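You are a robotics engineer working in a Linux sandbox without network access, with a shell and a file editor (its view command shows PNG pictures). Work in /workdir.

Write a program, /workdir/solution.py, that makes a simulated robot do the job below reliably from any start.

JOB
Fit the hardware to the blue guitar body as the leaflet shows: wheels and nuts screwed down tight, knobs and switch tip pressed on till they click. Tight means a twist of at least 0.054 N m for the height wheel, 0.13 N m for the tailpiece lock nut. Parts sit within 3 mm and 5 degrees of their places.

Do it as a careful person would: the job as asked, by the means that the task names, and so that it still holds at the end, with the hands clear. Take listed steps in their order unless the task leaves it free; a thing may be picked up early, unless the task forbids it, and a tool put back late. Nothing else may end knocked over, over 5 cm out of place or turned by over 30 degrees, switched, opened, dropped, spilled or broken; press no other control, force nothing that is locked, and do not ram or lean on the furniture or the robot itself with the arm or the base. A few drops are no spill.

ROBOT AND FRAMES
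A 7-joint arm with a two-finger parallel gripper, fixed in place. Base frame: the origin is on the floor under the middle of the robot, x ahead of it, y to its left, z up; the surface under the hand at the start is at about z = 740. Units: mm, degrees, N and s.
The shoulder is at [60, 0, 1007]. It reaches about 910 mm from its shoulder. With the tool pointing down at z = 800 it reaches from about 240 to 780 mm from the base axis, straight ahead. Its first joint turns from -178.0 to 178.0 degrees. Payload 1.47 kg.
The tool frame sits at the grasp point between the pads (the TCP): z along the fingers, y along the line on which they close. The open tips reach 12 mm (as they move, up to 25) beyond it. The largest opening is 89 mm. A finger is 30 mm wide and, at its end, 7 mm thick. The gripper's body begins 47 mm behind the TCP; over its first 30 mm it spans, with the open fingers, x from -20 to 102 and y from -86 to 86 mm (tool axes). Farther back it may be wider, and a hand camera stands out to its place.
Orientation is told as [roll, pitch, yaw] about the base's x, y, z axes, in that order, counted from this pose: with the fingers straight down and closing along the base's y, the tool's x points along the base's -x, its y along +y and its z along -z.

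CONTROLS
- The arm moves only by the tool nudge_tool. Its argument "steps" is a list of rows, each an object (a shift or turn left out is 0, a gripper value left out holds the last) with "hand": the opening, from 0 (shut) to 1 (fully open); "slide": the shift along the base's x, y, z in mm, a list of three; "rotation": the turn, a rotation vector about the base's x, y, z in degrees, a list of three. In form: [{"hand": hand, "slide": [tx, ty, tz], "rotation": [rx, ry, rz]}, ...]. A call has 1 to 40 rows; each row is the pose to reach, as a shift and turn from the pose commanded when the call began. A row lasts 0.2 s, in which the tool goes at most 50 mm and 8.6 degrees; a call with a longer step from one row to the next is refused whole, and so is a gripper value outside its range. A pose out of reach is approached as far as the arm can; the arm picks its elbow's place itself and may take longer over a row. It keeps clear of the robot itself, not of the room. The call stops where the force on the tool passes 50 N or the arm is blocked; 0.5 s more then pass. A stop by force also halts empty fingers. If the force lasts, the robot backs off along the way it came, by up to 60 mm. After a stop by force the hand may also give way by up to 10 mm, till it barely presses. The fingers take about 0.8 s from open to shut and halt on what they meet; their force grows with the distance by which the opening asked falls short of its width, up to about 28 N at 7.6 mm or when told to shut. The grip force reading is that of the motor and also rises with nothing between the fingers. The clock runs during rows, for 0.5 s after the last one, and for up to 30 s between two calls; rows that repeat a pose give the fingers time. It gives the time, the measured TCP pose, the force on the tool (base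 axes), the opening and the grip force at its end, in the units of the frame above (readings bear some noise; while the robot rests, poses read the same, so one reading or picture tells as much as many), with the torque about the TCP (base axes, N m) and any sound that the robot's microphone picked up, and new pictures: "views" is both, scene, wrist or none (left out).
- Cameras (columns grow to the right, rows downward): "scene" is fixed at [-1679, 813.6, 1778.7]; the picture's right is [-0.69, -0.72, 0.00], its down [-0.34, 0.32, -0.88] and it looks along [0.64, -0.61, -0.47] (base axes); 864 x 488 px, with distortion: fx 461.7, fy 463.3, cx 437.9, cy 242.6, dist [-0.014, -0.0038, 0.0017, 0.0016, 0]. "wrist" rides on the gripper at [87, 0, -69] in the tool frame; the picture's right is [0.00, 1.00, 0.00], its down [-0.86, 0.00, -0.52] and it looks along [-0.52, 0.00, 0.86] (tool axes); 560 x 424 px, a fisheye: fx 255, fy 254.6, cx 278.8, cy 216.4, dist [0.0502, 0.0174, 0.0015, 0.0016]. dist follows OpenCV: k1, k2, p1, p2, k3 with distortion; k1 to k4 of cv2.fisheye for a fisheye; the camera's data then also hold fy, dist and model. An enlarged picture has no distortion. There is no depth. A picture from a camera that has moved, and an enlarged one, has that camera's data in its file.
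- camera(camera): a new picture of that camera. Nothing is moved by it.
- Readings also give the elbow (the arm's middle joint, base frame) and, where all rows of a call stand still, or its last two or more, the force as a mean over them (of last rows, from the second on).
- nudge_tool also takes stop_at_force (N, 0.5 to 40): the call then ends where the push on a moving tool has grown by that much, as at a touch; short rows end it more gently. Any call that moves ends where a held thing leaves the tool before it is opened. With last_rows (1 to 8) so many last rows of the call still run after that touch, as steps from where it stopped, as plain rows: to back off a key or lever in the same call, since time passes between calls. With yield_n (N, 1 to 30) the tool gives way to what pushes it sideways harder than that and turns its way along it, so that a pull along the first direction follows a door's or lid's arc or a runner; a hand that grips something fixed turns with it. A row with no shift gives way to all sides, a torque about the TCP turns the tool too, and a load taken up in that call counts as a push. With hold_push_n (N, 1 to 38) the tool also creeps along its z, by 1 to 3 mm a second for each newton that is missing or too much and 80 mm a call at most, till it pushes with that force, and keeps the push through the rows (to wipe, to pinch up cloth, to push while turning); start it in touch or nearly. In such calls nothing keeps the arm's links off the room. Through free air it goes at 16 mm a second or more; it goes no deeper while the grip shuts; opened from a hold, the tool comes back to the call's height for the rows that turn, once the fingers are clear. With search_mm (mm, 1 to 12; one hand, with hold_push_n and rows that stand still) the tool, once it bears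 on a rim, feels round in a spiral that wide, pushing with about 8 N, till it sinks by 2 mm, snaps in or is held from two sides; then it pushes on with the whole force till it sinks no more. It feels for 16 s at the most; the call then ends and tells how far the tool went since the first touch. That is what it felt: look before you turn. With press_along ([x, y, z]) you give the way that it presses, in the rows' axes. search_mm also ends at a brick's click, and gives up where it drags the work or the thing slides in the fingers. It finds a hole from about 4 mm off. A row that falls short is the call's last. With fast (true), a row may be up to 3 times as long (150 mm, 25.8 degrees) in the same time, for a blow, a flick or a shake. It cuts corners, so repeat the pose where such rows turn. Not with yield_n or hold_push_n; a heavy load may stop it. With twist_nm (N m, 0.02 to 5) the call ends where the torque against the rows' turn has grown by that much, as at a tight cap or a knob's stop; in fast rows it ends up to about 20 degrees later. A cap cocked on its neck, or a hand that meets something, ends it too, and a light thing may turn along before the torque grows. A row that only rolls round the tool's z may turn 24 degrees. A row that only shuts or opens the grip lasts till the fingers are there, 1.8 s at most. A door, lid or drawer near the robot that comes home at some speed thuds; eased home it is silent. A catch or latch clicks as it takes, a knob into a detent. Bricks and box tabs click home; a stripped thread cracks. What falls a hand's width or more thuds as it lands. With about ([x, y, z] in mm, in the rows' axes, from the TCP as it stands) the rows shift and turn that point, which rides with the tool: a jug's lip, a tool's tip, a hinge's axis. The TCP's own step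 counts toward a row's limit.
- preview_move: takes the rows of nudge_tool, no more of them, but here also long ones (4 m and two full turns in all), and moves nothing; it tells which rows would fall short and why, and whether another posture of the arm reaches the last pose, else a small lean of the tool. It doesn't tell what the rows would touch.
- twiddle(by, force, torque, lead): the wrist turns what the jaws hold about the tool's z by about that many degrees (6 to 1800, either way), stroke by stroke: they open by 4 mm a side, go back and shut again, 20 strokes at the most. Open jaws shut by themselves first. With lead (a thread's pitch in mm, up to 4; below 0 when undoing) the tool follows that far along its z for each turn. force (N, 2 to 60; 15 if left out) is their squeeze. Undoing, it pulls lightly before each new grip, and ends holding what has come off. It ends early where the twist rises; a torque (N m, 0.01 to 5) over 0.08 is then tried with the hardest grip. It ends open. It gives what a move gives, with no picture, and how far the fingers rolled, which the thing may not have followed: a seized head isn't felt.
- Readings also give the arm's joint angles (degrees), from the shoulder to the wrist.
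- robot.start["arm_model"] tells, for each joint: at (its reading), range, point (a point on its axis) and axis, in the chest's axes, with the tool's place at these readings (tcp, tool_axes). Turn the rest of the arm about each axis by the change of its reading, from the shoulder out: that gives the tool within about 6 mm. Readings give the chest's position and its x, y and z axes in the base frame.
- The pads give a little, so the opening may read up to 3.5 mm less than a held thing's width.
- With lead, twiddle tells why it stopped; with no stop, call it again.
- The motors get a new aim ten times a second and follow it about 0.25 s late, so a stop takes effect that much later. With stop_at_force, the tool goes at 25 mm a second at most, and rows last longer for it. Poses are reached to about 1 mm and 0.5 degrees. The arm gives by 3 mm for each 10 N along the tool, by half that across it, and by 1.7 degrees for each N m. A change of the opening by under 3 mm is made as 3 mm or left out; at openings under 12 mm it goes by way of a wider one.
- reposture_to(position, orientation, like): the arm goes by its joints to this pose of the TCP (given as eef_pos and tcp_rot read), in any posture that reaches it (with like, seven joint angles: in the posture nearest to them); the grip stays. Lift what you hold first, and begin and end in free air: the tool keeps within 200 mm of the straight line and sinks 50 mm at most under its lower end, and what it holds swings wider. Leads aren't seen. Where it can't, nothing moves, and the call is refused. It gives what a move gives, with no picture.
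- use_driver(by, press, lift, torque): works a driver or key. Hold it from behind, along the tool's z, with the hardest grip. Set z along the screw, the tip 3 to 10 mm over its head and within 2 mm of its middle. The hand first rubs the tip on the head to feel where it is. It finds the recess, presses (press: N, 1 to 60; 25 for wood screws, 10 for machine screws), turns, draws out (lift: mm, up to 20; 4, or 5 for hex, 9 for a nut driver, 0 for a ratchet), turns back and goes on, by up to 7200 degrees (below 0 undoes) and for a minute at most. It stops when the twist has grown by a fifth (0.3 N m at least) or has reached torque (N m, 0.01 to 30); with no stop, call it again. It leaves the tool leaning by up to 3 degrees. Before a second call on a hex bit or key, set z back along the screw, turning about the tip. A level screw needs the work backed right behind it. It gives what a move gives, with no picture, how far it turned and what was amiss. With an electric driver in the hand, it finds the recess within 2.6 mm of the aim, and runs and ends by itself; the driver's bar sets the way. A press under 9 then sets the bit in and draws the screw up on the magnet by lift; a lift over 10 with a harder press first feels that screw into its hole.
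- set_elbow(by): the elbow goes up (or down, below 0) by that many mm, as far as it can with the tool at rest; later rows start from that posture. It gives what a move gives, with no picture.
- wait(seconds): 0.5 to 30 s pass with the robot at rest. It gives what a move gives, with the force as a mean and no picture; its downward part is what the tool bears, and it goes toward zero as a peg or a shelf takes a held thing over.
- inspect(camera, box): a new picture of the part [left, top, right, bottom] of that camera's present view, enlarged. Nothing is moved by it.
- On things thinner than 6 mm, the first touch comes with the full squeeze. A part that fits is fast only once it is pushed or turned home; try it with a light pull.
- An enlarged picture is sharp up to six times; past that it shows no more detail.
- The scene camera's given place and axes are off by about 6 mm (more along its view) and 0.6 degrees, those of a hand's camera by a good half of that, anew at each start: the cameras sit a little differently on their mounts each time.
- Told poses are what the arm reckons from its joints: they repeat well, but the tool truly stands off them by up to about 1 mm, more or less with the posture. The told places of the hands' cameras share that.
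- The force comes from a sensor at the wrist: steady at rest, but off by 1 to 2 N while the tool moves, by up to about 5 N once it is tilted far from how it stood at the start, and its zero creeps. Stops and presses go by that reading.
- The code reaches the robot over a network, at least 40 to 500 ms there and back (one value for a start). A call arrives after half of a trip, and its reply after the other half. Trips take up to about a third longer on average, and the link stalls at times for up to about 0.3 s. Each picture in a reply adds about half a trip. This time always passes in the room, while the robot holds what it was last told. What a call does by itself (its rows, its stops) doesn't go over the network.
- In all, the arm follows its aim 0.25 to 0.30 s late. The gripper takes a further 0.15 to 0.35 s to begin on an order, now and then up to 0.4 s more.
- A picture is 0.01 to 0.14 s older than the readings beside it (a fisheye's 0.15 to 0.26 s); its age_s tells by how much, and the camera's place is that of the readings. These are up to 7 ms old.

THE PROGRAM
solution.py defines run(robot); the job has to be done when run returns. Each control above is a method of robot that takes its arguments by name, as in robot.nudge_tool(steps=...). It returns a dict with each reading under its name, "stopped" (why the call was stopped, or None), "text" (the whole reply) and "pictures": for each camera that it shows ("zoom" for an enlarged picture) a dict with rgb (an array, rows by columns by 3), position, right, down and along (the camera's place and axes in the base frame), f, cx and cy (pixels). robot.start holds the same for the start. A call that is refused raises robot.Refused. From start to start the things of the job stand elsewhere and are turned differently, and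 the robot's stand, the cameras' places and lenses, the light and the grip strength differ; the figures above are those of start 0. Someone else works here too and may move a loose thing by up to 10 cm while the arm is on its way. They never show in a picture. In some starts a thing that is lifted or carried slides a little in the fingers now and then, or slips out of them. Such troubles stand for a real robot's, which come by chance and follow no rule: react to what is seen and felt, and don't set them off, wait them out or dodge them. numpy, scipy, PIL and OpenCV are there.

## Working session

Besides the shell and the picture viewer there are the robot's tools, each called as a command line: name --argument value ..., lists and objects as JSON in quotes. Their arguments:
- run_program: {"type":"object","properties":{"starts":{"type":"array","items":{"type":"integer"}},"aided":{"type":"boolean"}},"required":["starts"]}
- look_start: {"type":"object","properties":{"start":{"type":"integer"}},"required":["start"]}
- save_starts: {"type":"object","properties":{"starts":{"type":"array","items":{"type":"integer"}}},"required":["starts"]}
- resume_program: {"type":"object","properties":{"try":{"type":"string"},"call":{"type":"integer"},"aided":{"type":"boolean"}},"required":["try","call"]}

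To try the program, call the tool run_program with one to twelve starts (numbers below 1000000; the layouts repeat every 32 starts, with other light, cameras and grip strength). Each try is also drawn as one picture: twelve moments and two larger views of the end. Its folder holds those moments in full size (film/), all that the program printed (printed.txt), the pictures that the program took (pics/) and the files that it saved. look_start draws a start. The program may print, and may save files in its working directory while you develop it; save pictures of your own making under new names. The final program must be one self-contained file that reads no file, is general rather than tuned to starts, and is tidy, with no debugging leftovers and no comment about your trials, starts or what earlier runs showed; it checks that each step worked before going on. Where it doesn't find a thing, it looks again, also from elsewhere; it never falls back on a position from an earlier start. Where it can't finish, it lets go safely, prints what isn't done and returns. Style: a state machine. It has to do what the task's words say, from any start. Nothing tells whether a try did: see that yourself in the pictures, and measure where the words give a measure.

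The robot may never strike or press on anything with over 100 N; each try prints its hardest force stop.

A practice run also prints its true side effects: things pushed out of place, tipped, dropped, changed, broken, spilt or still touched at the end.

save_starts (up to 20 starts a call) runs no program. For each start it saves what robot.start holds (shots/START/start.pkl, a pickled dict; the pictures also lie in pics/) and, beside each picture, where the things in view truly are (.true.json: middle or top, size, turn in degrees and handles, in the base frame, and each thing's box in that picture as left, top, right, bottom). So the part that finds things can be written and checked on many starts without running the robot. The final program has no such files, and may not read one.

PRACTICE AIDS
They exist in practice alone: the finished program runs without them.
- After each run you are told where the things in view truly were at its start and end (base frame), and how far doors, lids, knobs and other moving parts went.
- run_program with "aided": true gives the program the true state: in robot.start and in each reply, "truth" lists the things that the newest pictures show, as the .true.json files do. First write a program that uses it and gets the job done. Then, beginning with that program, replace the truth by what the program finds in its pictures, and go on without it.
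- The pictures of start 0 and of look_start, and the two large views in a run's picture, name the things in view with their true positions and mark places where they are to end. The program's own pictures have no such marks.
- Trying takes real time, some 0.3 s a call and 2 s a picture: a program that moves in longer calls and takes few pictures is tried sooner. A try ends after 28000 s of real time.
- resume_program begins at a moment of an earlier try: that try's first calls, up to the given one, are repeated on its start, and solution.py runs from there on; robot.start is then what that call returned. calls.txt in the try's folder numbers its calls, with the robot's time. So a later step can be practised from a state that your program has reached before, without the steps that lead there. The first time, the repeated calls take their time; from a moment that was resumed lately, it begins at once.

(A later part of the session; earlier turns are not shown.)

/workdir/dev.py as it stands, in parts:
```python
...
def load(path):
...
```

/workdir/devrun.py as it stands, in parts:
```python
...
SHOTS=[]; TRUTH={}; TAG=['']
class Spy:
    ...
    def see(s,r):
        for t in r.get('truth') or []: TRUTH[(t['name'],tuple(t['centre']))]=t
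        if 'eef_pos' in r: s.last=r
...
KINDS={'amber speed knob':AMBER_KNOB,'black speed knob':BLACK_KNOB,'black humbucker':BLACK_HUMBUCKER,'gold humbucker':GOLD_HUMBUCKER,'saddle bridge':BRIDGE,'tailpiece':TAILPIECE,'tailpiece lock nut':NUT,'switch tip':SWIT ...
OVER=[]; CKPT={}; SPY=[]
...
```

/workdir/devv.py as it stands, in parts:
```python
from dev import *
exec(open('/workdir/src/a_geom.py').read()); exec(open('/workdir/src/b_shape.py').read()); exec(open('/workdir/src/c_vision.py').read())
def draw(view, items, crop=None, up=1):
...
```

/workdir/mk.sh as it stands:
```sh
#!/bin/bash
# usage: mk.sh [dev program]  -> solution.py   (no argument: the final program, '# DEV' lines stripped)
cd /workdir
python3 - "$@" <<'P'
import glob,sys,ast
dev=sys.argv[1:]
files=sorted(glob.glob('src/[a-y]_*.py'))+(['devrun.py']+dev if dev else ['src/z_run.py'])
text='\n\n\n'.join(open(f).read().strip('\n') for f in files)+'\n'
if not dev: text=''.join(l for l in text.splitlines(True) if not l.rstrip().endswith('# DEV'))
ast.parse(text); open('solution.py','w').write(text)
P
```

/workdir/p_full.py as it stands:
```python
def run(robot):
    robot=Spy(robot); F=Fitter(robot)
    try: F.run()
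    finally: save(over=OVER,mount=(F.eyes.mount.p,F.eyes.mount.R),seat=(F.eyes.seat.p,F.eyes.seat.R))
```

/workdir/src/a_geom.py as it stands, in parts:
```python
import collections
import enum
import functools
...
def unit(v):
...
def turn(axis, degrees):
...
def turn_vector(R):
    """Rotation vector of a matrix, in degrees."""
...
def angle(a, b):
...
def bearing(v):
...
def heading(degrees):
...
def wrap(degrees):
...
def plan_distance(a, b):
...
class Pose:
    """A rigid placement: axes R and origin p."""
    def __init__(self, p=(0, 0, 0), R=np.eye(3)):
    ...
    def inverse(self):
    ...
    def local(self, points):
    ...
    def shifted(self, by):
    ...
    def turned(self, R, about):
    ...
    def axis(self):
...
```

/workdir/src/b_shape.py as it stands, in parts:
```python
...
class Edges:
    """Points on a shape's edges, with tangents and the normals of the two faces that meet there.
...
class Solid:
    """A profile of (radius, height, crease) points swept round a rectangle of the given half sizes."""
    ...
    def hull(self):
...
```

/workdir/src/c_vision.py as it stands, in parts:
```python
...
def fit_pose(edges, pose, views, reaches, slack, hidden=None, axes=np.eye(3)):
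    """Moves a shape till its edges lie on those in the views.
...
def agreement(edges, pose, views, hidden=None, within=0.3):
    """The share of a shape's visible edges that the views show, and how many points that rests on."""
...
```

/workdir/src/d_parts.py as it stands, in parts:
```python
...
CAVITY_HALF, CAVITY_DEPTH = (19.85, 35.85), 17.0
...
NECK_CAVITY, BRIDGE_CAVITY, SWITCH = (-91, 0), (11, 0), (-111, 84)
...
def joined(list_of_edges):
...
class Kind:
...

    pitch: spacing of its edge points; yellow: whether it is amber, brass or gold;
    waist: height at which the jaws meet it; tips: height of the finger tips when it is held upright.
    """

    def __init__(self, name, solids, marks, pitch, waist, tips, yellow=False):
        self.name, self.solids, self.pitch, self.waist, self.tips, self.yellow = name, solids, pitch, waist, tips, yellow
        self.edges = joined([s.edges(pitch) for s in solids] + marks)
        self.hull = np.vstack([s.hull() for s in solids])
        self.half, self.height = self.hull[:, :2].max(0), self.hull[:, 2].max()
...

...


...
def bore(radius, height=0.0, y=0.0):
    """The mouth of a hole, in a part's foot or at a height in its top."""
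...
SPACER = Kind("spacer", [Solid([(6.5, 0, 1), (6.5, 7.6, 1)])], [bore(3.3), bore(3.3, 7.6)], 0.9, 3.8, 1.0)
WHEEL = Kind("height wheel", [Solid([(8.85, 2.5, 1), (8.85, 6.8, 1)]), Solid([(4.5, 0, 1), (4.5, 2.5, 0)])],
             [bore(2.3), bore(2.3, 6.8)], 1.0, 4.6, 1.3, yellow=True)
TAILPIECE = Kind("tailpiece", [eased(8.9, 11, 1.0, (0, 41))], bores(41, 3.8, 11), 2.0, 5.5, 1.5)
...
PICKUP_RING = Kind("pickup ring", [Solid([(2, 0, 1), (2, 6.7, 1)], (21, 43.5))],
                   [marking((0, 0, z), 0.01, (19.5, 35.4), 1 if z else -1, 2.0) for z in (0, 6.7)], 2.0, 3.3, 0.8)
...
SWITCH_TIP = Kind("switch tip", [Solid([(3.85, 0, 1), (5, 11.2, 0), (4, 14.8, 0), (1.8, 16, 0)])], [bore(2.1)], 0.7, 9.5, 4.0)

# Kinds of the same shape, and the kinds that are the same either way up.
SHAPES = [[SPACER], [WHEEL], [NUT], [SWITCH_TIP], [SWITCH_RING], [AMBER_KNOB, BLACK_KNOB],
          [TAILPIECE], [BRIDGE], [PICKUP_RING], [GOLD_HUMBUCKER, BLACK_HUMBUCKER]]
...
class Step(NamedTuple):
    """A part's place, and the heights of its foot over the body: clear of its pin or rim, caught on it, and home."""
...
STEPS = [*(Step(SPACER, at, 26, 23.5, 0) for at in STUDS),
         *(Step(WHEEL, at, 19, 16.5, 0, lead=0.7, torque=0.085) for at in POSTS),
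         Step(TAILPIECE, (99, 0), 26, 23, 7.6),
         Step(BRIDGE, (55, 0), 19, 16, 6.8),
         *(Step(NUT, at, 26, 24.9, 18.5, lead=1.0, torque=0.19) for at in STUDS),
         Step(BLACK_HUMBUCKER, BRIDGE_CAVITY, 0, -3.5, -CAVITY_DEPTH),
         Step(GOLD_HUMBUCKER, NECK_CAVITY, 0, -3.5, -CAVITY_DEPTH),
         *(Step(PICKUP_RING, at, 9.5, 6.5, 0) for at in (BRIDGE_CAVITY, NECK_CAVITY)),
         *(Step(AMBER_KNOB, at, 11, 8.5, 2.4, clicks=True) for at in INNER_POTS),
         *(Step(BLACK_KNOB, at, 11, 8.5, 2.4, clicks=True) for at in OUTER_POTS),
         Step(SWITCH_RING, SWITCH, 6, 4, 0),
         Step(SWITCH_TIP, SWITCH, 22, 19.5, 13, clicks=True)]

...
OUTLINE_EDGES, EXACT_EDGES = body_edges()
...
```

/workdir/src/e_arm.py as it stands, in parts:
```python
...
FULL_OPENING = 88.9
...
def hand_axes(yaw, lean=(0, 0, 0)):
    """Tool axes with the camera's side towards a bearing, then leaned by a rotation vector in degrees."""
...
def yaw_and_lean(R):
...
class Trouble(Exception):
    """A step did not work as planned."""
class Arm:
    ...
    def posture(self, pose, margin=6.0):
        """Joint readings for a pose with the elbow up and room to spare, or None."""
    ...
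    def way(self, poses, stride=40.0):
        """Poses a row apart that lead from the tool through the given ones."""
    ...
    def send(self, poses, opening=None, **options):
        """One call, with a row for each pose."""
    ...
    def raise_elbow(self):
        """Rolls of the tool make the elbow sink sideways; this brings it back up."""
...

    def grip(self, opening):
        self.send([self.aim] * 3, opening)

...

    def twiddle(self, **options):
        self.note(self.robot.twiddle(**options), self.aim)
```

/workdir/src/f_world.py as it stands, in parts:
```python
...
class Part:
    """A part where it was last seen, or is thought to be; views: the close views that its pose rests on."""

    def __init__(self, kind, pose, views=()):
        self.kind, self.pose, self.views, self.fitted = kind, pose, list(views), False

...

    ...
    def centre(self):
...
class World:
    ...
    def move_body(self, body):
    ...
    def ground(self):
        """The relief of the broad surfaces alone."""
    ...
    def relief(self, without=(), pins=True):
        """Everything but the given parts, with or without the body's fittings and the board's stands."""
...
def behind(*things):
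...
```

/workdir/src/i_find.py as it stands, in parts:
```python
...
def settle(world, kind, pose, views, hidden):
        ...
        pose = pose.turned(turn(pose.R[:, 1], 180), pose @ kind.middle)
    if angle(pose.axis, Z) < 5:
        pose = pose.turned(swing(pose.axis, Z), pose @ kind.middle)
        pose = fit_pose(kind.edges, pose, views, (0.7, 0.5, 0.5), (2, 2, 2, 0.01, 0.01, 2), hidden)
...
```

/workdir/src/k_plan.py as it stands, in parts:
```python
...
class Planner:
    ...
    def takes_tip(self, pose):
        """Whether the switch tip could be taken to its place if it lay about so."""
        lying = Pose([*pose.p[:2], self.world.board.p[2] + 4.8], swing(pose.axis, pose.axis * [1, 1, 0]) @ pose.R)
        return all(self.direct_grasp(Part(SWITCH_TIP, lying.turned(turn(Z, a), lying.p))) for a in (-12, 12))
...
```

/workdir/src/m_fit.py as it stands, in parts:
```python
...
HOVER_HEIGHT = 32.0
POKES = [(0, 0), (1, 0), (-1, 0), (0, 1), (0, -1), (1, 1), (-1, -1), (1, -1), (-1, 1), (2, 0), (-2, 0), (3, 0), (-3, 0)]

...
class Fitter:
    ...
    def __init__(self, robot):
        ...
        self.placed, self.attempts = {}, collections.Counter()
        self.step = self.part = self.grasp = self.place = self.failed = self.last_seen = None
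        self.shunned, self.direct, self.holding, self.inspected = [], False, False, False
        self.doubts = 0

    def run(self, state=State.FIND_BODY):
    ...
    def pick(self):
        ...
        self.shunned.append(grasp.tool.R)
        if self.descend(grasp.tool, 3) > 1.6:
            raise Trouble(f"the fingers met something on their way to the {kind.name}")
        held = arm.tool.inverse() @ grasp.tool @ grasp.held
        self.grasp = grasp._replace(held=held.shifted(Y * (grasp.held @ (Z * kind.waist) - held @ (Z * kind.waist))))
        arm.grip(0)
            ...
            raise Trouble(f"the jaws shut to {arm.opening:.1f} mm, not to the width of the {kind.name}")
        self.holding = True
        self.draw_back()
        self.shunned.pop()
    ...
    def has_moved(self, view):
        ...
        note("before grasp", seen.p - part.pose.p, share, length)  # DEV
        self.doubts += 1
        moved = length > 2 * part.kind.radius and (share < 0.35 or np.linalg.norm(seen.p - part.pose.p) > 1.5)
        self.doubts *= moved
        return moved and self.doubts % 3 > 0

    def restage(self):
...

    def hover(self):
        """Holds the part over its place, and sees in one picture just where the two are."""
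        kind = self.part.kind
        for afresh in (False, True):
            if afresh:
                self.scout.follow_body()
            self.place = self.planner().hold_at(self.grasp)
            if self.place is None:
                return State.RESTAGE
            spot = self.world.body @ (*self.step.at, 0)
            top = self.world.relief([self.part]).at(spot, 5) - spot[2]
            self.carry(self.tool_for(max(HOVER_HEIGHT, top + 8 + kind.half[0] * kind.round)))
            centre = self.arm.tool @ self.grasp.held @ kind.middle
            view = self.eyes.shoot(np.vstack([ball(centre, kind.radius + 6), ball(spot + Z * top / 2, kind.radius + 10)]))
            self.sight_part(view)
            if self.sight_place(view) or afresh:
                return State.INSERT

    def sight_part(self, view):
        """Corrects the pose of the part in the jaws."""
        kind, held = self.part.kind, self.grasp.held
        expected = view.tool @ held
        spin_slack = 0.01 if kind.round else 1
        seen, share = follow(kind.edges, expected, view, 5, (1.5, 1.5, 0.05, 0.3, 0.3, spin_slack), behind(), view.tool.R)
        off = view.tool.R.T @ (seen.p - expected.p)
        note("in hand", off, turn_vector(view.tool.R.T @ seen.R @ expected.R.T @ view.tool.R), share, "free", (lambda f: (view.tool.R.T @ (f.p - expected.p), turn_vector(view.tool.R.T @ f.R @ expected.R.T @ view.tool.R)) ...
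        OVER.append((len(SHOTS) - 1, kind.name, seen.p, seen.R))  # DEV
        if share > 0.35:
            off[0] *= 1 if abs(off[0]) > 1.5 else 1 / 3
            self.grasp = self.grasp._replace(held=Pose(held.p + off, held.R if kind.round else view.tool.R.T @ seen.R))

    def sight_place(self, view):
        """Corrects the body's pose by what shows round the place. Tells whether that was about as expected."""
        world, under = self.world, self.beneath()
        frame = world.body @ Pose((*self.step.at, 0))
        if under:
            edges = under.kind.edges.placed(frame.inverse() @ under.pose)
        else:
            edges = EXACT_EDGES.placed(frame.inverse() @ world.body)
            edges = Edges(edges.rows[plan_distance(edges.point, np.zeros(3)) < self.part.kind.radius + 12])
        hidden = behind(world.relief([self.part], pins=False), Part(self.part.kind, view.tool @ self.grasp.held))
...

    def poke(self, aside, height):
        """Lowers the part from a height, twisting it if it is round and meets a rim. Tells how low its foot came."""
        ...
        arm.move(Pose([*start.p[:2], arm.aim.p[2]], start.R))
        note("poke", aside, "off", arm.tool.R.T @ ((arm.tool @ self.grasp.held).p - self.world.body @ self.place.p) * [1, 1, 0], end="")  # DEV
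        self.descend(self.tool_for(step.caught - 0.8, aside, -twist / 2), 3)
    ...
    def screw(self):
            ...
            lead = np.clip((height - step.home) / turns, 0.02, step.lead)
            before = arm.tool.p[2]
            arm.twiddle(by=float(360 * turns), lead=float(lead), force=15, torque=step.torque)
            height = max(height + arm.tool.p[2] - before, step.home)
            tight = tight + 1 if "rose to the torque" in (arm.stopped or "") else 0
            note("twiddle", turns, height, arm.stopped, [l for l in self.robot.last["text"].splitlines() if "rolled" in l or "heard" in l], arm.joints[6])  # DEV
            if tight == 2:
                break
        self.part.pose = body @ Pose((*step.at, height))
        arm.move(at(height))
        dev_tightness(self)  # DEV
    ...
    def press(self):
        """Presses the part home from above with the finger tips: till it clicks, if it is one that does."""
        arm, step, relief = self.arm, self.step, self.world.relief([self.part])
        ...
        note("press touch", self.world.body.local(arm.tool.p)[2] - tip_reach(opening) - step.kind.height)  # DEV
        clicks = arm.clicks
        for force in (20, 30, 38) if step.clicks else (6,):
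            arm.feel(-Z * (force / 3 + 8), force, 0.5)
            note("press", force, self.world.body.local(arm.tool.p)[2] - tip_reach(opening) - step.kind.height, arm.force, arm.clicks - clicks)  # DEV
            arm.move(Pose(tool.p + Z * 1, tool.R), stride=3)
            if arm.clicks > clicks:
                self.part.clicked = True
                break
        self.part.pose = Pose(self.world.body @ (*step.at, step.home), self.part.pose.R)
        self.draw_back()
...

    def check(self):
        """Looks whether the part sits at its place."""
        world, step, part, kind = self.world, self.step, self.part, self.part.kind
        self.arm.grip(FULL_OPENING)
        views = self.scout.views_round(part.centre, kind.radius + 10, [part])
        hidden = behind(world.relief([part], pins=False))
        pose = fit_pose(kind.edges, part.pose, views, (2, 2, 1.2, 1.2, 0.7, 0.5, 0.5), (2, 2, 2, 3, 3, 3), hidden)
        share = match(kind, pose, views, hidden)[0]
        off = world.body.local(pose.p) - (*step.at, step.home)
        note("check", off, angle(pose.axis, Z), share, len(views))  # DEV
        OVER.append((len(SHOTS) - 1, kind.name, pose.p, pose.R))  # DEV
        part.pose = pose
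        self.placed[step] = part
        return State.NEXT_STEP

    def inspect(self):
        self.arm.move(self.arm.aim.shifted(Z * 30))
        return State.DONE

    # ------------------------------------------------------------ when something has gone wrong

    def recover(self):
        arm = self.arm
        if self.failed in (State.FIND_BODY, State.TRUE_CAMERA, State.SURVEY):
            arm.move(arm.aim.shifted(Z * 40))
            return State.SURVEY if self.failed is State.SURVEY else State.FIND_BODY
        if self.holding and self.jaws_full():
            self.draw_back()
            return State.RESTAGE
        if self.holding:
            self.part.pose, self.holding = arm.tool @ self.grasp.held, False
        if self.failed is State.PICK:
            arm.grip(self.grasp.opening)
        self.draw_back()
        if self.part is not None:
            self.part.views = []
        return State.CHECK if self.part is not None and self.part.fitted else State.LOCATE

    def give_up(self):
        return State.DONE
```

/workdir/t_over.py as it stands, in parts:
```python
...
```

View /tmp/o.png

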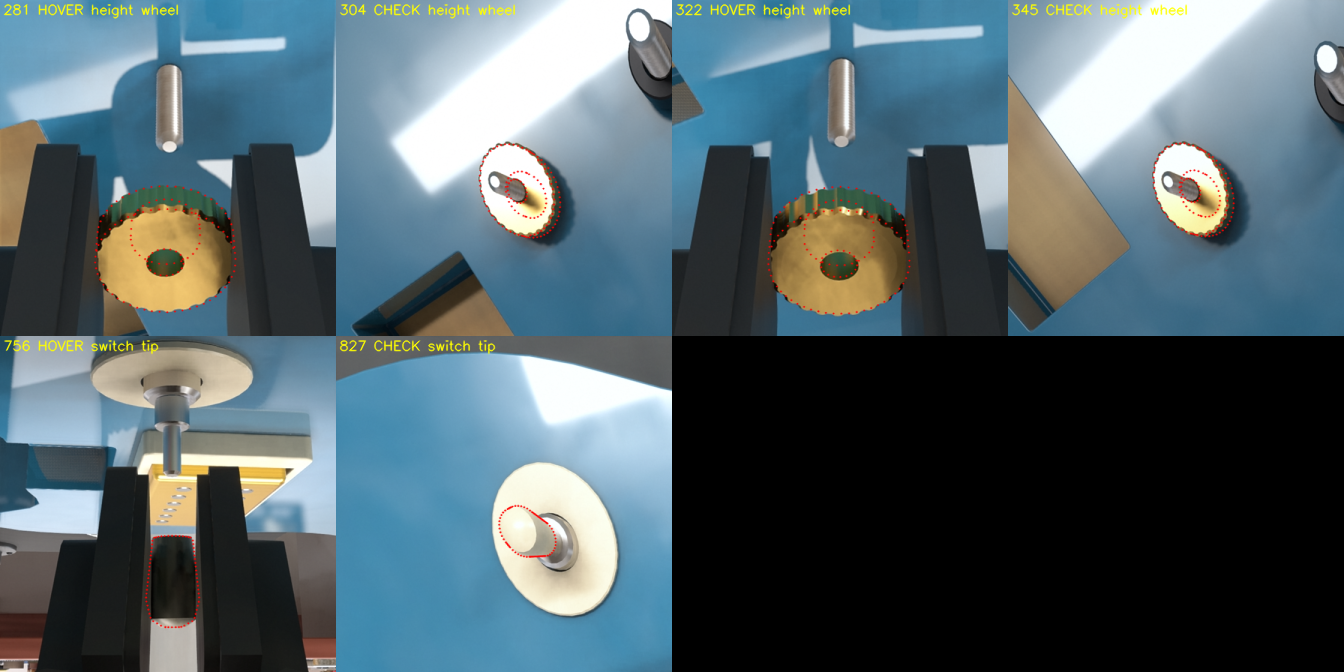

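```bash
cd /workdir; python3 - <<'E'
import re
def sub(f,a,b,cnt=1):
    s=open(f).read(); assert a in s,(f,a); open(f,'w').write(s.replace(a,b) if cnt==0 else s.replace(a,b,cnt))
D='src/d_parts.py'
sub(D,'''    def __init__(self, name, solids, marks, pitch, waist, tips, yellow=False):
        self.name, self.solids, self.pitch, self.waist, self.tips, self.yellow = name, solids, pitch, waist, tips, yellow
        self.edges = joined([s.edges(pitch) for s in solids] + marks)
        self.hull = np.vstack([s.hull() for s in solids])''','''    def __init__(self, name, solids, marks, pitch, waist, tips, yellow=False, beneath=()):
        self.name, self.pitch, self.waist, self.tips, self.yellow = name, pitch, waist, tips, yellow
        self.solids = [*solids, *beneath]
        self.edges = joined([s.edges(pitch) for s in solids] + marks)
        self.hull = np.vstack([s.hull() for s in self.solids])''')
sub(D,'''height of the finger tips when it is held upright.''','''height of the finger tips when it is held upright;
    beneath: solids that do not show from above.''')
sub(D,'''[Solid([(8.85, 2.5, 1), (8.85, 6.8, 1)]), Solid([(4.5, 0, 1), (4.5, 2.5, 0)])],
             [bore(2.3), bore(2.3, 6.8)], 1.0, 4.6, 1.3, yellow=True)''','''[Solid([(8.85, 2.5, 1), (8.85, 6.8, 1)])], [bore(4.5), bore(2.3), bore(2.3, 6.8)],
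             1.0, 4.6, 1.3, yellow=True, beneath=[Solid([(4.5, 0, 1), (4.5, 2.5, 0)])])''')
sub(D,"BRIDGE_CAVITY, 0, -3.5, -CAVITY_DEPTH)","BRIDGE_CAVITY, 0, -3.5, -15.8)")
sub(D,"NECK_CAVITY, 0, -3.5, -CAVITY_DEPTH)","NECK_CAVITY, 0, -3.5, -15.8)")
sub(D,"Step(PICKUP_RING, at, 9.5, 6.5, 0)","Step(PICKUP_RING, at, 10.4, 7, 0)")
sub(D,"Step(SWITCH_TIP, SWITCH, 22, 19.5, 13, clicks=True)","Step(SWITCH_TIP, SWITCH, 22, 19.5, 12, clicks=True)")
sub(D,"8.5, 2.4, clicks","8.5, 2.6, clicks",0)
sub(D,"\n# Kinds of the same shape","TIP_LYING_HEIGHT, TIP_LYING_TILT = 4.8, 88.7\n\n# Kinds of the same shape")
sub('src/k_plan.py',"self.world.board.p[2] + 4.8]","self.world.board.p[2] + TIP_LYING_HEIGHT]")
sub('src/i_find.py','''    if angle(pose.axis, Z) < 5:
''','''    centre = pose @ kind.middle
    rise = world.ground().at(centre) + TIP_LYING_HEIGHT - centre[2]
    if kind is SWITCH_TIP and abs(angle(pose.axis, Z) - TIP_LYING_TILT) < 9 and abs(rise) < 1.5:
        pose = pose.turned(turn(np.cross(Z, pose.axis), TIP_LYING_TILT - angle(pose.axis, Z)), centre).shifted(Z * rise)
    if angle(pose.axis, Z) < 6:
''')
sub('src/f_world.py','''    """A part where it was last seen, or is thought to be; views: the close views that its pose rests on."""
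''','''    """A part where it was last seen, or is thought to be.

    views: the close views that its pose rests on; fitted: put at its place; fast: screwed tight or clicked home.
    """
''')
sub('src/f_world.py',"self.kind, self.pose, self.views, self.fitted = kind, pose, list(views), False","self.kind, self.pose, self.views, self.fitted, self.fast = kind, pose, list(views), False, False")
sub('src/e_arm.py','''    def grip(self, opening):''','''    def untangle(self):
        """Brings the joints back to their usual posture, well above the bench, if they have strayed from it."""
        self.raise_elbow()
        high = Pose([*self.tool.p[:2], max(self.tool.p[2], self.shoulder[2] - 40)], self.tool.R)
        usual = self.posture(self.tool, 0)
        if usual is None or np.abs(self.joints - usual).max() > 45:
            self.send(self.way([high])[:40])
            azimuth = self.azimuth(self.tool.p)
            rest = Pose(self.shoulder + 400 * heading(azimuth) + 60 * Z, hand_axes(azimuth))
            reply = self.robot.reposture_to(position=(rest.p + self.bias).tolist(), orientation=[0, 0, wrap(azimuth + 180)],
                                            like=self.posture(rest, 0).tolist())
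            self.note(reply, rest)

    def grip(self, opening):''')
M='src/m_fit.py'
sub(M,"POKES = [(0, 0), (1, 0), (-1, 0), (0, 1), (0, -1), (1, 1), (-1, -1), (1, -1), (-1, 1), (2, 0), (-2, 0), (3, 0), (-3, 0)]",
"POKES = [(0, 0), (1.1, 0), (-1.1, 0), (2.2, 0), (-2.2, 0), (0.6, 1), (-0.6, -1), (-0.6, 1), (0.6, -1), (3.3, 0), (-3.3, 0)]")
sub(M,"""self.failed = self.last_seen = None""","""self.failed = self.last_seen = self.doubted = None""")
sub(M,"""        self.shunned, self.direct, self.holding, self.inspected = [], False, False, False
        self.doubts = 0
""","""        self.shunned, self.direct, self.holding, self.clicks, self.unsure = [], False, False, 0, None
""")
sub(M,"""        self.doubts += 1
        moved = length > 2 * part.kind.radius and (share < 0.35 or np.linalg.norm(seen.p - part.pose.p) > 1.5)
        self.doubts *= moved
        return moved and self.doubts % 3 > 0
""","""        confirmed = self.doubted is not None and np.linalg.norm(self.doubted - part.centre) < 1.5
        self.doubted = part.centre
        return not confirmed and length > 2 * part.kind.radius and (share < 0.35 or np.linalg.norm(seen.p - part.pose.p) > 1.5)
""")
sub(M,"""        if self.descend(grasp.tool, 3) > 1.6:
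            raise Trouble(f"the fingers met something on their way to the {kind.name}")
        held = arm.tool.inverse() @ grasp.tool @ grasp.held
""","""        to_ground = 2.5 * (self.direct and kind is SWITCH_TIP)
        if self.descend(grasp.tool.shifted(-Z * to_ground), 2.5) > 1.8 + to_ground:
            raise Trouble(f"the fingers met something on their way to the {kind.name}")
        ground_error = hand_clearance(self.world.ground(), arm.tool, arm.opening, 0) if to_ground and arm.stopped else 0
        note("ground", ground_error, arm.stopped is not None) if to_ground else None  # DEV
        held = arm.tool.inverse() @ grasp.tool.shifted(Z * ground_error) @ grasp.held
""")
sub(M,"""        self.holding = True
""","""        self.holding, self.clicks = True, arm.clicks
""")
s=open(M).read()
a=s.index("    def hover(self):"); b=s.index("    def poke(self")
s=s[:a]+'''    def hover(self):
        """Holds the part over its place, and sees just where the two are. A slanting hand needs two views for that."""
        kind = self.part.kind
        for afresh in (False, True):
            if afresh:
                self.scout.follow_body()
            self.place = self.planner().hold_at(self.grasp)
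            if self.place is None:
                return State.RESTAGE
            spot = self.world.body @ (*self.step.at, 0)
            top = self.world.relief([self.part]).at(spot, 5) - spot[2]
            height, views = max(HOVER_HEIGHT, top + 8 + kind.half[0] * kind.round), []
            place = ball(spot + Z * top / 2, kind.radius + 12)
            if abs(self.grasp.held.axis[2]) < 0.95:
                self.carry(self.tool_for(height + 75))
                views.append(self.eyes.shoot(place))
            self.carry(self.tool_for(height))
            views.append(self.eyes.shoot(np.vstack([ball(self.arm.tool @ self.grasp.held @ kind.middle, kind.radius + 6), place])))
            self.sight_part(views[-1])
            if self.sight_place(views) or afresh:
                return State.INSERT

    def sight_part(self, view):
        """Corrects the pose of the part in the jaws."""
        kind, held = self.part.kind, self.grasp.held
        expected, line = view.tool @ held, unit(view.tool.R[:, 1] * [1, 1, 0])
        axes, slanting = np.column_stack([np.cross(line, Z), line, Z]), abs(held.axis[2]) < 0.95
        slack = (*((0.05, 1.5, 1.5) if slanting else (1.5, 1.5, 0.05)), 0.3, 0.3, 0.01 if kind.round else 1)
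        seen, share = follow(kind.edges, expected, view, 5, slack, behind(), axes)
        off = axes.T @ (seen.p - expected.p)
        dev_in_hand(self, view, expected, seen, share, axes)  # DEV
        if share > 0.35:
            off[0] *= 1 if abs(off[0]) > 1.5 else 1 / 3
            self.grasp = self.grasp._replace(held=view.tool.inverse() @ Pose(expected.p + axes @ off, expected.R if kind.round else seen.R))

    def sight_place(self, views):
        """Corrects the body's pose by what shows round the place. Tells whether that was about as expected."""
        world, under, kind = self.world, self.beneath(), self.part.kind
        frame = world.body @ Pose((*self.step.at, 0))
        if under:
            edges = under.kind.edges.placed(frame.inverse() @ under.pose)
            hidden = behind(world.relief([self.part, under], pins=False))
        else:
            edges = EXACT_EDGES.placed(frame.inverse() @ world.body)
            edges = Edges(edges.rows[plan_distance(edges.point, np.zeros(3)) < kind.radius + 12])
            hidden = behind(world.relief([self.part], pins=False), Part(kind, views[-1].tool @ self.grasp.held))
        seen, share = follow(edges, frame, views[0], 4, (1, 1, 0.01, 0.01, 0.01, 0.2), hidden)
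        if len(views) > 1:
            seen = fit_pose(edges, seen, views, (1.2, 0.8, 0.5, 0.5), (1, 1, 1, 0.01, 0.01, 0.01), hidden)
        note("place", views[0].tool.R.T @ (seen.p - frame.p), share, agreement(edges, seen, views, hidden)[1])  # DEV
        good = share > 0.4 and plan_distance(seen.p, frame.p) < 2.5
        if good:
            world.move_body(seen.shifted(Z * (frame.p - seen.p)) @ frame.inverse() @ world.body)
        if under:
            lying = world.body.inverse() @ under.pose
            self.place = Pose(lying.p, turn(Z, wrap(2 * bearing(lying.R[:, 0])) / 2) @ self.place.R)
        return good

'''+s[b:]
a=s.index("    def check(self):")
s=s[:a]+'''    def check(self):
        """Looks whether the part sits at its place."""
        world, step, part, kind = self.world, self.step, self.part, self.part.kind
        self.arm.grip(FULL_OPENING)
        views = self.scout.views_round(part.centre, kind.radius + 10, [part])
        hidden = behind(world.relief([part], pins=False))
        fits = [fit_pose(kind.edges, part.pose.shifted(Z * up), views, (2, 2, 1.2, 1.2, 0.7, 0.5, 0.5), (2, 2, 2, 3, 3, 3), hidden)
                for up in (0, 3, 6)]
        share, part.pose = max(((match(kind, fit, views, hidden)[0], fit) for fit in fits), key=lambda fit: fit[0])
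        off = world.body.local(part.pose.p) - (*step.at, step.home)
        askew = 0 if kind.round else abs(wrap(2 * bearing(world.body.R.T @ part.pose.R[:, 0])) / 2)
        over_place = share > 0.42 and np.hypot(*off[:2]) < 2.2 and max(angle(part.pose.axis, Z), askew) < 3.5
        note("check", off, angle(part.pose.axis, Z), askew, share, len(views))  # DEV
        OVER.append((len(SHOTS) - 1, kind.name, part.pose.p, part.pose.R))  # DEV
        down = off[2] < 1.8
        if (part.fast and (down or not over_place)) if step.lead or step.clicks else (over_place and down):
            self.placed[step] = part
            return State.NEXT_STEP
        self.placed.pop(step, None)
        self.attempts[step] += 1
        if over_place and (step.lead or step.clicks) and self.attempts[step] % 4:
            return State.SCREW if step.lead else State.PRESS
        print(f"The {kind.name} does not sit at its place")
        part.fitted, part.fast, part.views = False, False, []
        return State.LOCATE

    def inspect(self):
        """Looks over the whole work, and checks again each loose part that does not show where it was left."""
        world = self.world
        if self.unsure is None:
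            view = self.scout.look(world.body @ (0, 20, 240), patch(world.body, (-145, 125), (-70, 115)))
            self.unsure = []
            for step, part in self.placed.items():
                share, length = match(part.kind, part.pose, [view], behind(world.relief([part], pins=False))) if view else (0, math.inf)
                note("inspect", part.kind.name, share, length)  # DEV
                if not part.fast and share < 0.45 and length > 3 * part.kind.radius:
                    self.unsure.append(step)
        if self.unsure:
            self.step = self.unsure.pop(0)
            self.part = self.placed[self.step]
            return State.CHECK
        return State.DONE

    # ------------------------------------------------------------ when something has gone wrong

    def recover(self):
        """Frees the hand, and picks the work up again from what it then holds."""
        arm, part = self.arm, self.part
        if self.holding and not self.jaws_full():
            pose, self.holding = arm.tool @ self.grasp.held, False
            part.pose = pose.shifted(Z * (self.world.ground().at(pose.p) - (pose @ part.kind.hull)[:, 2].min()))
        if self.failed in (State.PICK, State.SCREW) and not self.holding:
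            arm.grip(self.grasp.opening)
        self.draw_back()
        arm.untangle()
        if self.failed in (State.FIND_BODY, State.TRUE_CAMERA):
            return State.FIND_BODY
        if self.failed in (State.SURVEY, State.INSPECT):
            return self.failed
        if self.holding:
            part.fitted = False
            return State.RESTAGE
        if part is not None:
            part.views = []
        return State.CHECK if part is not None and part.fitted else State.LOCATE

    def give_up(self):
        """Sets down what the hand holds, on a free place if it can, and takes the hand away."""
        arm = self.arm
        if self.holding and self.jaws_full():
            with contextlib.suppress(Trouble, self.robot.Refused):
                self.restage()
        if self.holding:
            self.descend(Pose([*arm.aim.p[:2], self.world.bench], arm.aim.R), 3)
            self.let_go(9)
        self.draw_back()
        return State.DONE
'''
open(M,'w').write(s)
sub(M,"""            before = arm.tool.p[2]
            arm.twiddle(by=float(360 * turns), lead=float(lead), force=15, torque=step.torque)
            height = max(height + arm.tool.p[2] - before, step.home)
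""","""            rolled = arm.twiddle(by=float(360 * turns), lead=float(lead), force=15, torque=step.torque)
            height = max(height - lead * rolled / 360, step.home)
""")
sub(M,"""[l for l in self.robot.last["text"].splitlines() if "rolled" in l or "heard" in l], arm.joints[6])""","""rolled)""")
sub(M,"""        self.part.pose = body @ Pose((*step.at, height))
""","""        self.part.pose, self.part.fast = body @ Pose((*step.at, height)), tight == 2
""")
sub(M,"        clicks = arm.clicks\n","")
sub(M,"for force in (20, 30, 38) if step.clicks else (6,):","for force in (20, 29, 38):")
sub(M,"arm.force, arm.clicks - clicks)","arm.force, arm.clicks - self.clicks)")
sub(M,"""            if arm.clicks > clicks:
                self.part.clicked = True
                break
""","""            self.part.fast = arm.clicks > self.clicks
            if self.part.fast:
                break
""")
sub(M,"with the finger tips: till it clicks, if it is one that does.","with the finger tips, harder each time till it clicks.")
sub(M,"""        note("poke", aside, "off", arm.tool.R.T @ ((arm.tool @ self.grasp.held).p - self.world.body @ self.place.p) * [1, 1, 0], end="")""",
"""        note("poke", aside, "off", (hand_axes(yaw_and_lean(arm.tool.R)[0]).T @ ((arm.tool @ self.grasp.held).p - self.world.body @ self.place.p))[:2], end="")""")
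sub('src/e_arm.py','''    def twiddle(self, **options):
        self.note(self.robot.twiddle(**options), self.aim)''','''    def twiddle(self, **options):
        """Turns what the jaws hold; tells how many degrees the fingers rolled."""
        reply = self.robot.twiddle(**options)
        self.note(reply, self.aim)
        return abs(reply.get("fingers rolled", 0.0))''')
sub('src/a_geom.py',"import enum","import contextlib\nimport enum")
s=open('devrun.py').read()
s=s[:s.index('OVER=[]')]
s=s.replace("        for t in r.get('truth') or []: TRUTH","        s.truth=r.get('truth') or getattr(s,'truth',[])\n        for l in (r.get('text') or '').splitlines():\n            if l.startswith('heard') or (l.startswith('stopped') and 'force on the tool changed' not in l and 'rose to' not in l): note('!!',s.n,l[:200])\n        for t in r.get('truth') or []: TRUTH")
s+='''OVER=[]; CKPT={}; LOG=open('log.txt','w',buffering=1)
_print=print
def print(*a): _print(*a); _print('***',*a,file=LOG)
def note(*a,end='\\n'):
    f=lambda v: f'{v:.2f}' if isinstance(v,(float,np.floating)) else str(v)
    _print(' ',' '.join(f(v) for v in a),end=end,file=LOG)
def truth_of(F,kind,near):
    c=[t for t in F.robot.truth if KINDS.get(t['name']) is kind]
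    return min(c,key=lambda t:np.linalg.norm(t['centre']-near),default=None)
def log(F,state):
    TAG[0]=state.name+' '+(F.step.kind.name if F.step else '')
    if state.name=='NEXT_STEP' or state.name=='SURVEY':
        w=F.world; P=lambda p:(p.p,p.R)
        CKPT[F.robot.n]=dict(state=state.name,body=P(w.body),board=P(w.board),leaflet=P(w.leaflet),clutter=w.clutter,parts=[(p.kind.name,P(p.pose),p.fitted) for p in w.parts],
            placed={STEPS.index(s):w.parts.index(p) for s,p in F.placed.items()},seat=P(F.eyes.seat),mount=P(F.eyes.mount),goff=F.eyes.grip_offset,bias=F.arm.bias,aim=P(F.arm.aim))
        pickle.dump(CKPT,open('ckpt.pkl','wb'))
    if state.name=='NEXT_STEP' and not F.placed:
        for p in F.world.parts[7:]: note('found',p.kind.name,F.world.board.local(p.centre).round(1),'T%.0f'%angle(p.pose.axis,Z),'%.2f'%match(p.kind,p.pose,p.views,behind())[0] if p.views else '')
    if state.name=='PLAN' and F.part.views:
        p=F.part; ts=[t for t in TRUTH.values() if KINDS.get(t['name']) is p.kind]; t=truth_of(F,p.kind,p.centre)
        note('plan',F.world.board.local(p.centre).round(1),'T%.0f'%angle(p.pose.axis,Z),'share',match(p.kind,p.pose,p.views,behind())[0],*(['true',(t['centre']-p.centre).round(1),t['tilt']] if t and np.linalg.norm(t['centre']-p.centre)<40 else []))
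    if state.name not in('PLAN','NEXT_STEP','INSERT','LOCATE'): _print(f"[{F.robot.n} {F.robot.last['time']:.0f}s] {TAG[0]}",file=LOG)
def dev_tightness(F): pass
def dev_in_hand(F,view,expected,seen,share,axes):
    k=F.part.kind; f=fit_pose(k.edges,seen,[view],(1,1,.5,.5),(3,3,3,.3,5,.01 if k.round else 1),behind(),axes); c=expected@k.middle; t=truth_of(F,k,c)
    note('in hand',axes.T@(seen.p-expected.p),share,'free',axes.T@(f.p-expected.p),(axes.T@turn_vector(f.R@expected.R.T))[1],*(['true',(axes.T@(t['centre']-c)).round(1),t['tilt']] if t else []))
    OVER.append((len(SHOTS)-1,k.name,seen.p,seen.R))
'''
open('devrun.py','w').write(s)
E
grep -h -A3 "twiddle" runs/025_start12/calls.txt | head -5 | cut -c1-200; grep -rh "rolled" runs/018*/printed.txt | head -1 | cut -c1-300; python3 - <<'E'
import pickle
d=pickle.load(open('/workdir/shots/0/start.pkl','rb')); print(list(d))
E
./mk.sh p_full.py; ./py t_plan.py 12 0
```

```text
289 733.9 s twiddle
290 739.1 s nudge_tool
291 767.8 s twiddle
292 768.9 s nudge_tool
293 781.5 s twiddle
twiddle | p [54.48 39.55 41.07] F [ 0.4 -1.   0.1] T [-0.1   0.05  0.01] w 3.2 25.6 | the grip shut on nothing | fingers rolled: 170.0 / strokes: 2
['stopped', 'text', 'time', 'eef_pos', 'tcp_rot', 'contact_force', 'wrist_torque', 'gripper_width', 'finger_force', 'joint angles', 'elbow', 'chest position', 'chest axes', 'pictures', 'arm_model']
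12 black knob T0 r590 | pick20 cz0.0 w25/34 off[-11.5  -2. ] put12 T8 drop0.0 DIRECT lean0 off[-0.  -3.5] 1s
12 switch tip T89 r534 DIRECT lean50 off[-13.  -4.] 0s
0 tailpiece T0 r627 SHOVE[-19.68  22.64   0.  ] lean0 1s
0 black knob T90 r672 | pick10 cz-0.0 w14/24 off[-0.  -0.5] put48 T42 drop0.6 DIRECT lean0 off[ 0.  -3.5] 0s
0 switch tip T89 r639 | pick1 cz-0.0 w16/28 off[-14.  -4.] put0 T90 drop0.0 DIRECT lean55 off[-13.  -4.] 1s
```

```bash
cd /workdir; sed -i 's/return abs(reply.get("fingers rolled", 0.0))/return abs(reply.get("fingers rolled", options["by"] + 0.123))/' src/e_arm.py; ./mk.sh p_full.py
```

```text
(no output)
```

run_program --starts '[64,65,66,67,68,69,70,71,73,74,75,79]' --aided true

```text
start 64: the simulator could not run this start; take another

start 65: the simulator could not run this start; take another

start 66: the simulator could not run this start; take another

start 67: the simulator could not run this start; take another

start 68: the simulator could not run this start; take another

start 69: the program ran to its end; ended at 2358 s after 775 calls; force stops 0; side effects: none; picture: runs/026_start69/film.png
truly, at the start (base frame, mm): gold humbucker middle [180.0, 713.0, 766.0], turned 12.0 degrees; pickup ring middle [33.0, 655.0, 764.0], turned -45.0 degrees; black humbucker middle [173.0, 572.0, 766.0], turned -62.0 degrees; pickup ring middle [89.0, 598.0, 764.0], turned -45.0 degrees; saddle bridge middle [76.0, 340.0, 747.0], turned -141.0 degrees; tailpiece middle [-43.0, 532.0, 758.0], turned 92.0 degrees; switch ring middle [531.0, 15.0, 762.0], turned -45.0 degrees; tailpiece lock nut middle [567.0, 158.0, 758.0], turned -137.0 degrees; tailpiece lock nut middle [385.0, 38.0, 745.0], turned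 -162.0 degrees; amber speed knob middle [604.0, 195.0, 760.0], turned 4.0 degrees; amber speed knob middle [318.0, 108.0, 754.0], turned 140.0 degrees; black speed knob middle [642.0, 306.0, 754.0], turned -147.0 degrees; black speed knob middle [617.0, 264.0, 760.0], turned 71.0 degrees; guitar body middle [319.0, 367.0, 788.0], turned -45.0 degrees; body work board middle [319.0, 368.0, 752.0], turned -45.0 degrees
truly, at the end (base frame, mm): gold humbucker middle [254.0, 434.0, 794.0], turned -46.0 degrees; pickup ring middle [253.0, 434.0, 800.0], turned -46.0 degrees; black humbucker middle [326.0, 361.0, 794.0], turned -45.0 degrees; pickup ring middle [326.0, 361.0, 800.0], turned -45.0 degrees; saddle bridge middle [357.0, 330.0, 811.0], turned 135.0 degrees; tailpiece middle [388.0, 299.0, 810.0], turned -46.0 degrees; switch ring middle [300.0, 506.0, 798.0], turned -10.0 degrees; height wheel middle [383.0, 356.0, 801.0], turned 8.0 degrees; tailpiece lock nut middle [417.0, 328.0, 821.0], turned -168.0 degrees; height wheel middle [331.0, 304.0, 801.0], turned -24.0 degrees; tailpiece lock nut middle [359.0, 270.0, 821.0], turned 151.0 degrees; amber speed knob middle [306.0, 257.0, 806.0], turned 8.0 degrees; amber speed knob middle [352.0, 228.0, 806.0], turned 124.0 degrees; black speed knob middle [347.0, 182.0, 806.0], turned -152.0 degrees; black speed knob middle [299.0, 207.0, 806.0], turned 92.0 degrees; switch tip middle [299.0, 507.0, 817.0], turned 65.0 degrees

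start 70: the program ran to its end; ended at 2421 s after 825 calls; force stops 0; side effects: none; picture: runs/026_start70/film.png
truly, at the start (base frame, mm): gold humbucker middle [220.0, 630.0, 766.0], turned -45.0 degrees; pickup ring middle [139.0, 549.0, 764.0], turned -45.0 degrees; black humbucker middle [350.0, 544.0, 766.0], turned 133.0 degrees; pickup ring middle [195.0, 492.0, 764.0], turned -45.0 degrees; saddle bridge middle [141.0, 646.0, 754.0], turned -8.0 degrees; tailpiece middle [37.0, 486.0, 758.0], turned -2.0 degrees; tailpiece spacer middle [571.0, 20.0, 765.0], turned -45.0 degrees; tailpiece spacer middle [610.0, -19.0, 765.0], turned -45.0 degrees; switch ring middle [637.0, -91.0, 762.0], turned -45.0 degrees; height wheel middle [531.0, -21.0, 764.0], turned -45.0 degrees; tailpiece lock nut middle [438.0, -39.0, 745.0], turned -94.0 degrees; height wheel middle [570.0, -59.0, 764.0], turned -45.0 degrees; tailpiece lock nut middle [357.0, 41.0, 745.0], turned -66.0 degrees; amber speed knob middle [692.0, 126.0, 760.0], turned -78.0 degrees; amber speed knob middle [657.0, 12.0, 760.0], turned 68.0 degrees; black speed knob middle [682.0, 178.0, 760.0], turned -41.0 degrees
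truly, at the end (base frame, mm): gold humbucker middle [361.0, 328.0, 794.0], turned -45.0 degrees; pickup ring middle [361.0, 328.0, 800.0], turned -45.0 degrees; black humbucker middle [433.0, 255.0, 794.0], turned 135.0 degrees; pickup ring middle [433.0, 255.0, 800.0], turned -45.0 degrees; saddle bridge middle [463.0, 224.0, 811.0], turned -45.0 degrees; tailpiece middle [495.0, 193.0, 810.0], turned -45.0 degrees; switch ring middle [406.0, 401.0, 798.0], turned -9.0 degrees; height wheel middle [490.0, 250.0, 801.0], turned -26.0 degrees; tailpiece lock nut middle [466.0, 164.0, 821.0], turned -93.0 degrees; height wheel middle [437.0, 198.0, 801.0], turned -15.0 degrees; tailpiece lock nut middle [524.0, 222.0, 821.0], turned -176.0 degrees; amber speed knob middle [413.0, 150.0, 806.0], turned -34.0 degrees; amber speed knob middle [458.0, 122.0, 806.0], turned 57.0 degrees; black speed knob middle [453.0, 75.0, 806.0], turned -19.0 degrees; black speed knob middle [405.0, 101.0, 806.0], turned 87.0 degrees; switch tip middle [406.0, 401.0, 817.0], turned -28.0 degrees

start 71: the simulator could not run this start; take another

start 73: the program ran to its end; ended at 1142 s after 360 calls; force stops 0; side effects: body bridge on the floor; picture: runs/026_start73/film.png
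truly, at the start (base frame, mm): gold humbucker middle [633.0, 501.0, 766.0], turned 73.0 degrees; pickup ring middle [486.0, 490.0, 764.0], turned -90.0 degrees; black humbucker middle [613.0, 364.0, 766.0], turned -109.0 degrees; pickup ring middle [486.0, 410.0, 764.0], turned -90.0 degrees; saddle bridge middle [530.0, 575.0, 746.0], turned 122.0 degrees; tailpiece middle [371.0, 420.0, 758.0], turned -90.0 degrees; tailpiece spacer middle [418.0, -190.0, 765.0], turned -90.0 degrees; tailpiece spacer middle [418.0, -245.0, 765.0], turned -90.0 degrees; switch ring middle [386.0, -315.0, 762.0], turned -90.0 degrees; height wheel middle [361.0, -190.0, 764.0], turned -90.0 degrees; height wheel middle [361.0, -245.0, 764.0], turned -90.0 degrees; tailpiece lock nut middle [316.0, -246.0, 758.0], turned 99.0 degrees; amber speed knob middle [691.0, -208.0, 747.0], turned -167.0 degrees; amber speed knob middle [645.0, -160.0, 760.0], turned -167.0 degrees; black speed knob middle [457.0, -229.0, 760.0], turned -151.0 degrees; black speed knob middle [341.0, -154.0, 760.0], turned -177.0 degrees
truly, at the end (base frame, mm): gold humbucker middle [633.0, 501.0, 766.0], turned 73.0 degrees; pickup ring middle [486.0, 490.0, 764.0], turned -90.0 degrees; black humbucker middle [613.0, 364.0, 766.0], turned -109.0 degrees; pickup ring middle [486.0, 410.0, 764.0], turned -90.0 degrees; saddle bridge middle [264.0, 522.0, 7.0], turned 41.0 degrees; tailpiece middle [486.0, -12.0, 810.0], turned -90.0 degrees; tailpiece spacer middle [527.0, -14.0, 801.0], turned -84.0 degrees; tailpiece spacer middle [446.0, -13.0, 801.0], turned -37.0 degrees; switch ring middle [386.0, -315.0, 762.0], turned -90.0 degrees; height wheel middle [523.0, 31.0, 801.0], turned -68.0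 degrees; height wheel middle [449.0, 31.0, 801.0], turned -72.0 degrees; amber speed knob middle [691.0, -208.0, 747.0], turned -167.0 degrees; amber speed knob middle [645.0, -160.0, 760.0], turned -167.0 degrees; black speed knob middle [457.0, -229.0, 760.0], turned -151.0 degrees; black speed knob middle [341.0, -154.0, 760.0], turned -177.0 degrees; body work board middle [486.0, 85.0, 752.0], turned -90.0 degrees
Trouble in RESTAGE: there is no place to set the bridge down
Trouble in RESTAGE: there is no place to set the bridge down
Trouble in RESTAGE: there is no place to set the bridge down
Trouble in RESTAGE: there is no place to set the bridge down
Trouble in RESTAGE: there is no place to set the bridge down
Trouble in RESTAGE: there is no place to set the bridge down
Trouble in RESTAGE: there is no place to set the bridge down
Trouble in RESTAGE: there is no place to set the bridge down
Trouble in RESTAGE: there is no place to set the bridge down
Trouble in RESTAGE: there is no place to set the bridge down
Trouble in RESTAGE: there is no place to set the bridge down
Trouble in RESTAGE: there is no place to set the bridge down
Not done: the bridge at (55, 0) on the body
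Not done: the lock nut at (99, 41) on the body
Not done: the lock nut at (99, -41) on the body
Not done: the black humbucker at (11, 0) on the body
Not done: the gold humbucker at (-91, 0) on the body
Not done: the pickup ring at (11, 0) on the body
Not done: the pickup ring at (-91, 0) on the body
Not done: the amber knob at (71, -88) on the body
Not done: the amber knob at (123, -76) on the body
Not done: the black knob at (101, -128) on the body
Not done: the black knob at (153, -112) on the body
Not done: the switch ring at (-111, 84) on the body
Not done: the switch tip at (-111, 84) on the body

start 74: the program ran to its end; ended at 3154 s after 1139 calls; force stops 0; side effects: none; picture: runs/026_start74/film.png
truly, at the start (base frame, mm): gold humbucker middle [585.0, 503.0, 762.0], turned 63.0 degrees; pickup ring middle [486.0, 440.0, 764.0], turned -90.0 degrees; black humbucker middle [601.0, 360.0, 766.0], turned -90.0 degrees; pickup ring middle [486.0, 360.0, 764.0], turned -90.0 degrees; saddle bridge middle [315.0, 493.0, 757.0], turned 61.0 degrees; tailpiece middle [345.0, 389.0, 758.0], turned 136.0 degrees; tailpiece spacer middle [418.0, -240.0, 765.0], turned -90.0 degrees; tailpiece spacer middle [418.0, -295.0, 765.0], turned -90.0 degrees; switch ring middle [386.0, -365.0, 762.0], turned -90.0 degrees; height wheel middle [361.0, -240.0, 764.0], turned -90.0 degrees; tailpiece lock nut middle [485.0, -285.0, 758.0], turned 44.0 degrees; height wheel middle [361.0, -295.0, 764.0], turned -90.0 degrees; tailpiece lock nut middle [326.0, -283.0, 758.0], turned -49.0 degrees; amber speed knob middle [300.0, -170.0, 753.0], turned 140.0 degrees; amber speed knob middle [657.0, -263.0, 760.0], turned 136.0 degrees; black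 speed knob middle [597.0, -294.0, 760.0], turned 113.0 degrees
truly, at the end (base frame, mm): gold humbucker middle [486.0, 127.0, 794.0], turned 90.0 degrees; pickup ring middle [486.0, 128.0, 800.0], turned -90.0 degrees; black humbucker middle [487.0, 25.0, 794.0], turned -90.0 degrees; pickup ring middle [486.0, 25.0, 800.0], turned -91.0 degrees; saddle bridge middle [486.0, -19.0, 811.0], turned 90.0 degrees; tailpiece middle [486.0, -62.0, 810.0], turned 90.0 degrees; switch ring middle [570.0, 146.0, 798.0], turned -55.0 degrees; height wheel middle [523.0, -19.0, 801.0], turned -71.0 degrees; tailpiece lock nut middle [527.0, -63.0, 821.0], turned 7.0 degrees; height wheel middle [449.0, -19.0, 801.0], turned -87.0 degrees; tailpiece lock nut middle [445.0, -63.0, 821.0], turned -65.0 degrees; amber speed knob middle [410.0, -87.0, 806.0], turned 177.0 degrees; amber speed knob middle [398.0, -35.0, 806.0], turned -171.0 degrees; black speed knob middle [358.0, -65.0, 806.0], turned 102.0 degrees; black speed knob middle [374.0, -117.0, 806.0], turned -123.0 degrees; switch tip middle [570.0, 147.0, 817.0], turned -80.0 degrees
Trouble in PICK: the hand did not come away freely (stopped in row 10: the held thing left the tool; the commanded pose is now the measured one)
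Trouble in HOVER: the arm did not get where it was sent (stopped in row 10: the held thing left the tool; the commanded pose is now the measured one)

start 75: the program did not end by itself; ended at 308 s after 130 calls; force stops 0; side effects: none; picture: runs/026_start75/film.png
truly, at the start (base frame, mm): gold humbucker middle [327.0, 301.0, 766.0], turned -164.0 degrees; pickup ring middle [436.0, 340.0, 764.0], turned -90.0 degrees; black humbucker middle [566.0, 247.0, 766.0], turned 2.0 degrees; pickup ring middle [436.0, 260.0, 764.0], turned -90.0 degrees; saddle bridge middle [334.0, 397.0, 747.0], turned 89.0 degrees; tailpiece middle [575.0, 401.0, 745.0], turned 99.0 degrees; tailpiece spacer middle [368.0, -340.0, 765.0], turned -90.0 degrees; tailpiece spacer middle [368.0, -395.0, 765.0], turned -90.0 degrees; switch ring middle [336.0, -465.0, 762.0], turned -90.0 degrees; height wheel middle [311.0, -340.0, 764.0], turned -90.0 degrees; tailpiece lock nut middle [443.0, -346.0, 758.0], turned 147.0 degrees; height wheel middle [311.0, -395.0, 764.0], turned -90.0 degrees; tailpiece lock nut middle [426.0, -395.0, 758.0], turned -90.0 degrees; amber speed knob middle [490.0, -311.0, 760.0], turned -67.0 degrees; amber speed knob middle [624.0, -218.0, 747.0], turned -154.0 degrees; black speed knob middle [628.0, -332.0, 747.0], turned -62.0 degrees
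truly, at the end (base frame, mm): gold humbucker middle [327.0, 301.0, 766.0], turned -164.0 degrees; pickup ring middle [436.0, 340.0, 764.0], turned -90.0 degrees; black humbucker middle [566.0, 247.0, 766.0], turned 2.0 degrees; pickup ring middle [436.0, 260.0, 764.0], turned -90.0 degrees; saddle bridge middle [334.0, 397.0, 747.0], turned 89.0 degrees; tailpiece middle [575.0, 401.0, 745.0], turned 99.0 degrees; switch ring middle [336.0, -465.0, 762.0], turned -90.0 degrees; tailpiece lock nut middle [443.0, -346.0, 758.0], turned 147.0 degrees; tailpiece lock nut middle [426.0, -395.0, 758.0], turned -90.0 degrees; amber speed knob middle [490.0, -311.0, 760.0], turned -67.0 degrees; amber speed knob middle [624.0, -218.0, 747.0], turned -154.0 degrees; black speed knob middle [628.0, -332.0, 747.0], turned -62.0 degrees; black speed knob middle [489.0, -358.0, 760.0], turned -131.0 degrees

start 79: the simulator could not run this start; take another
```

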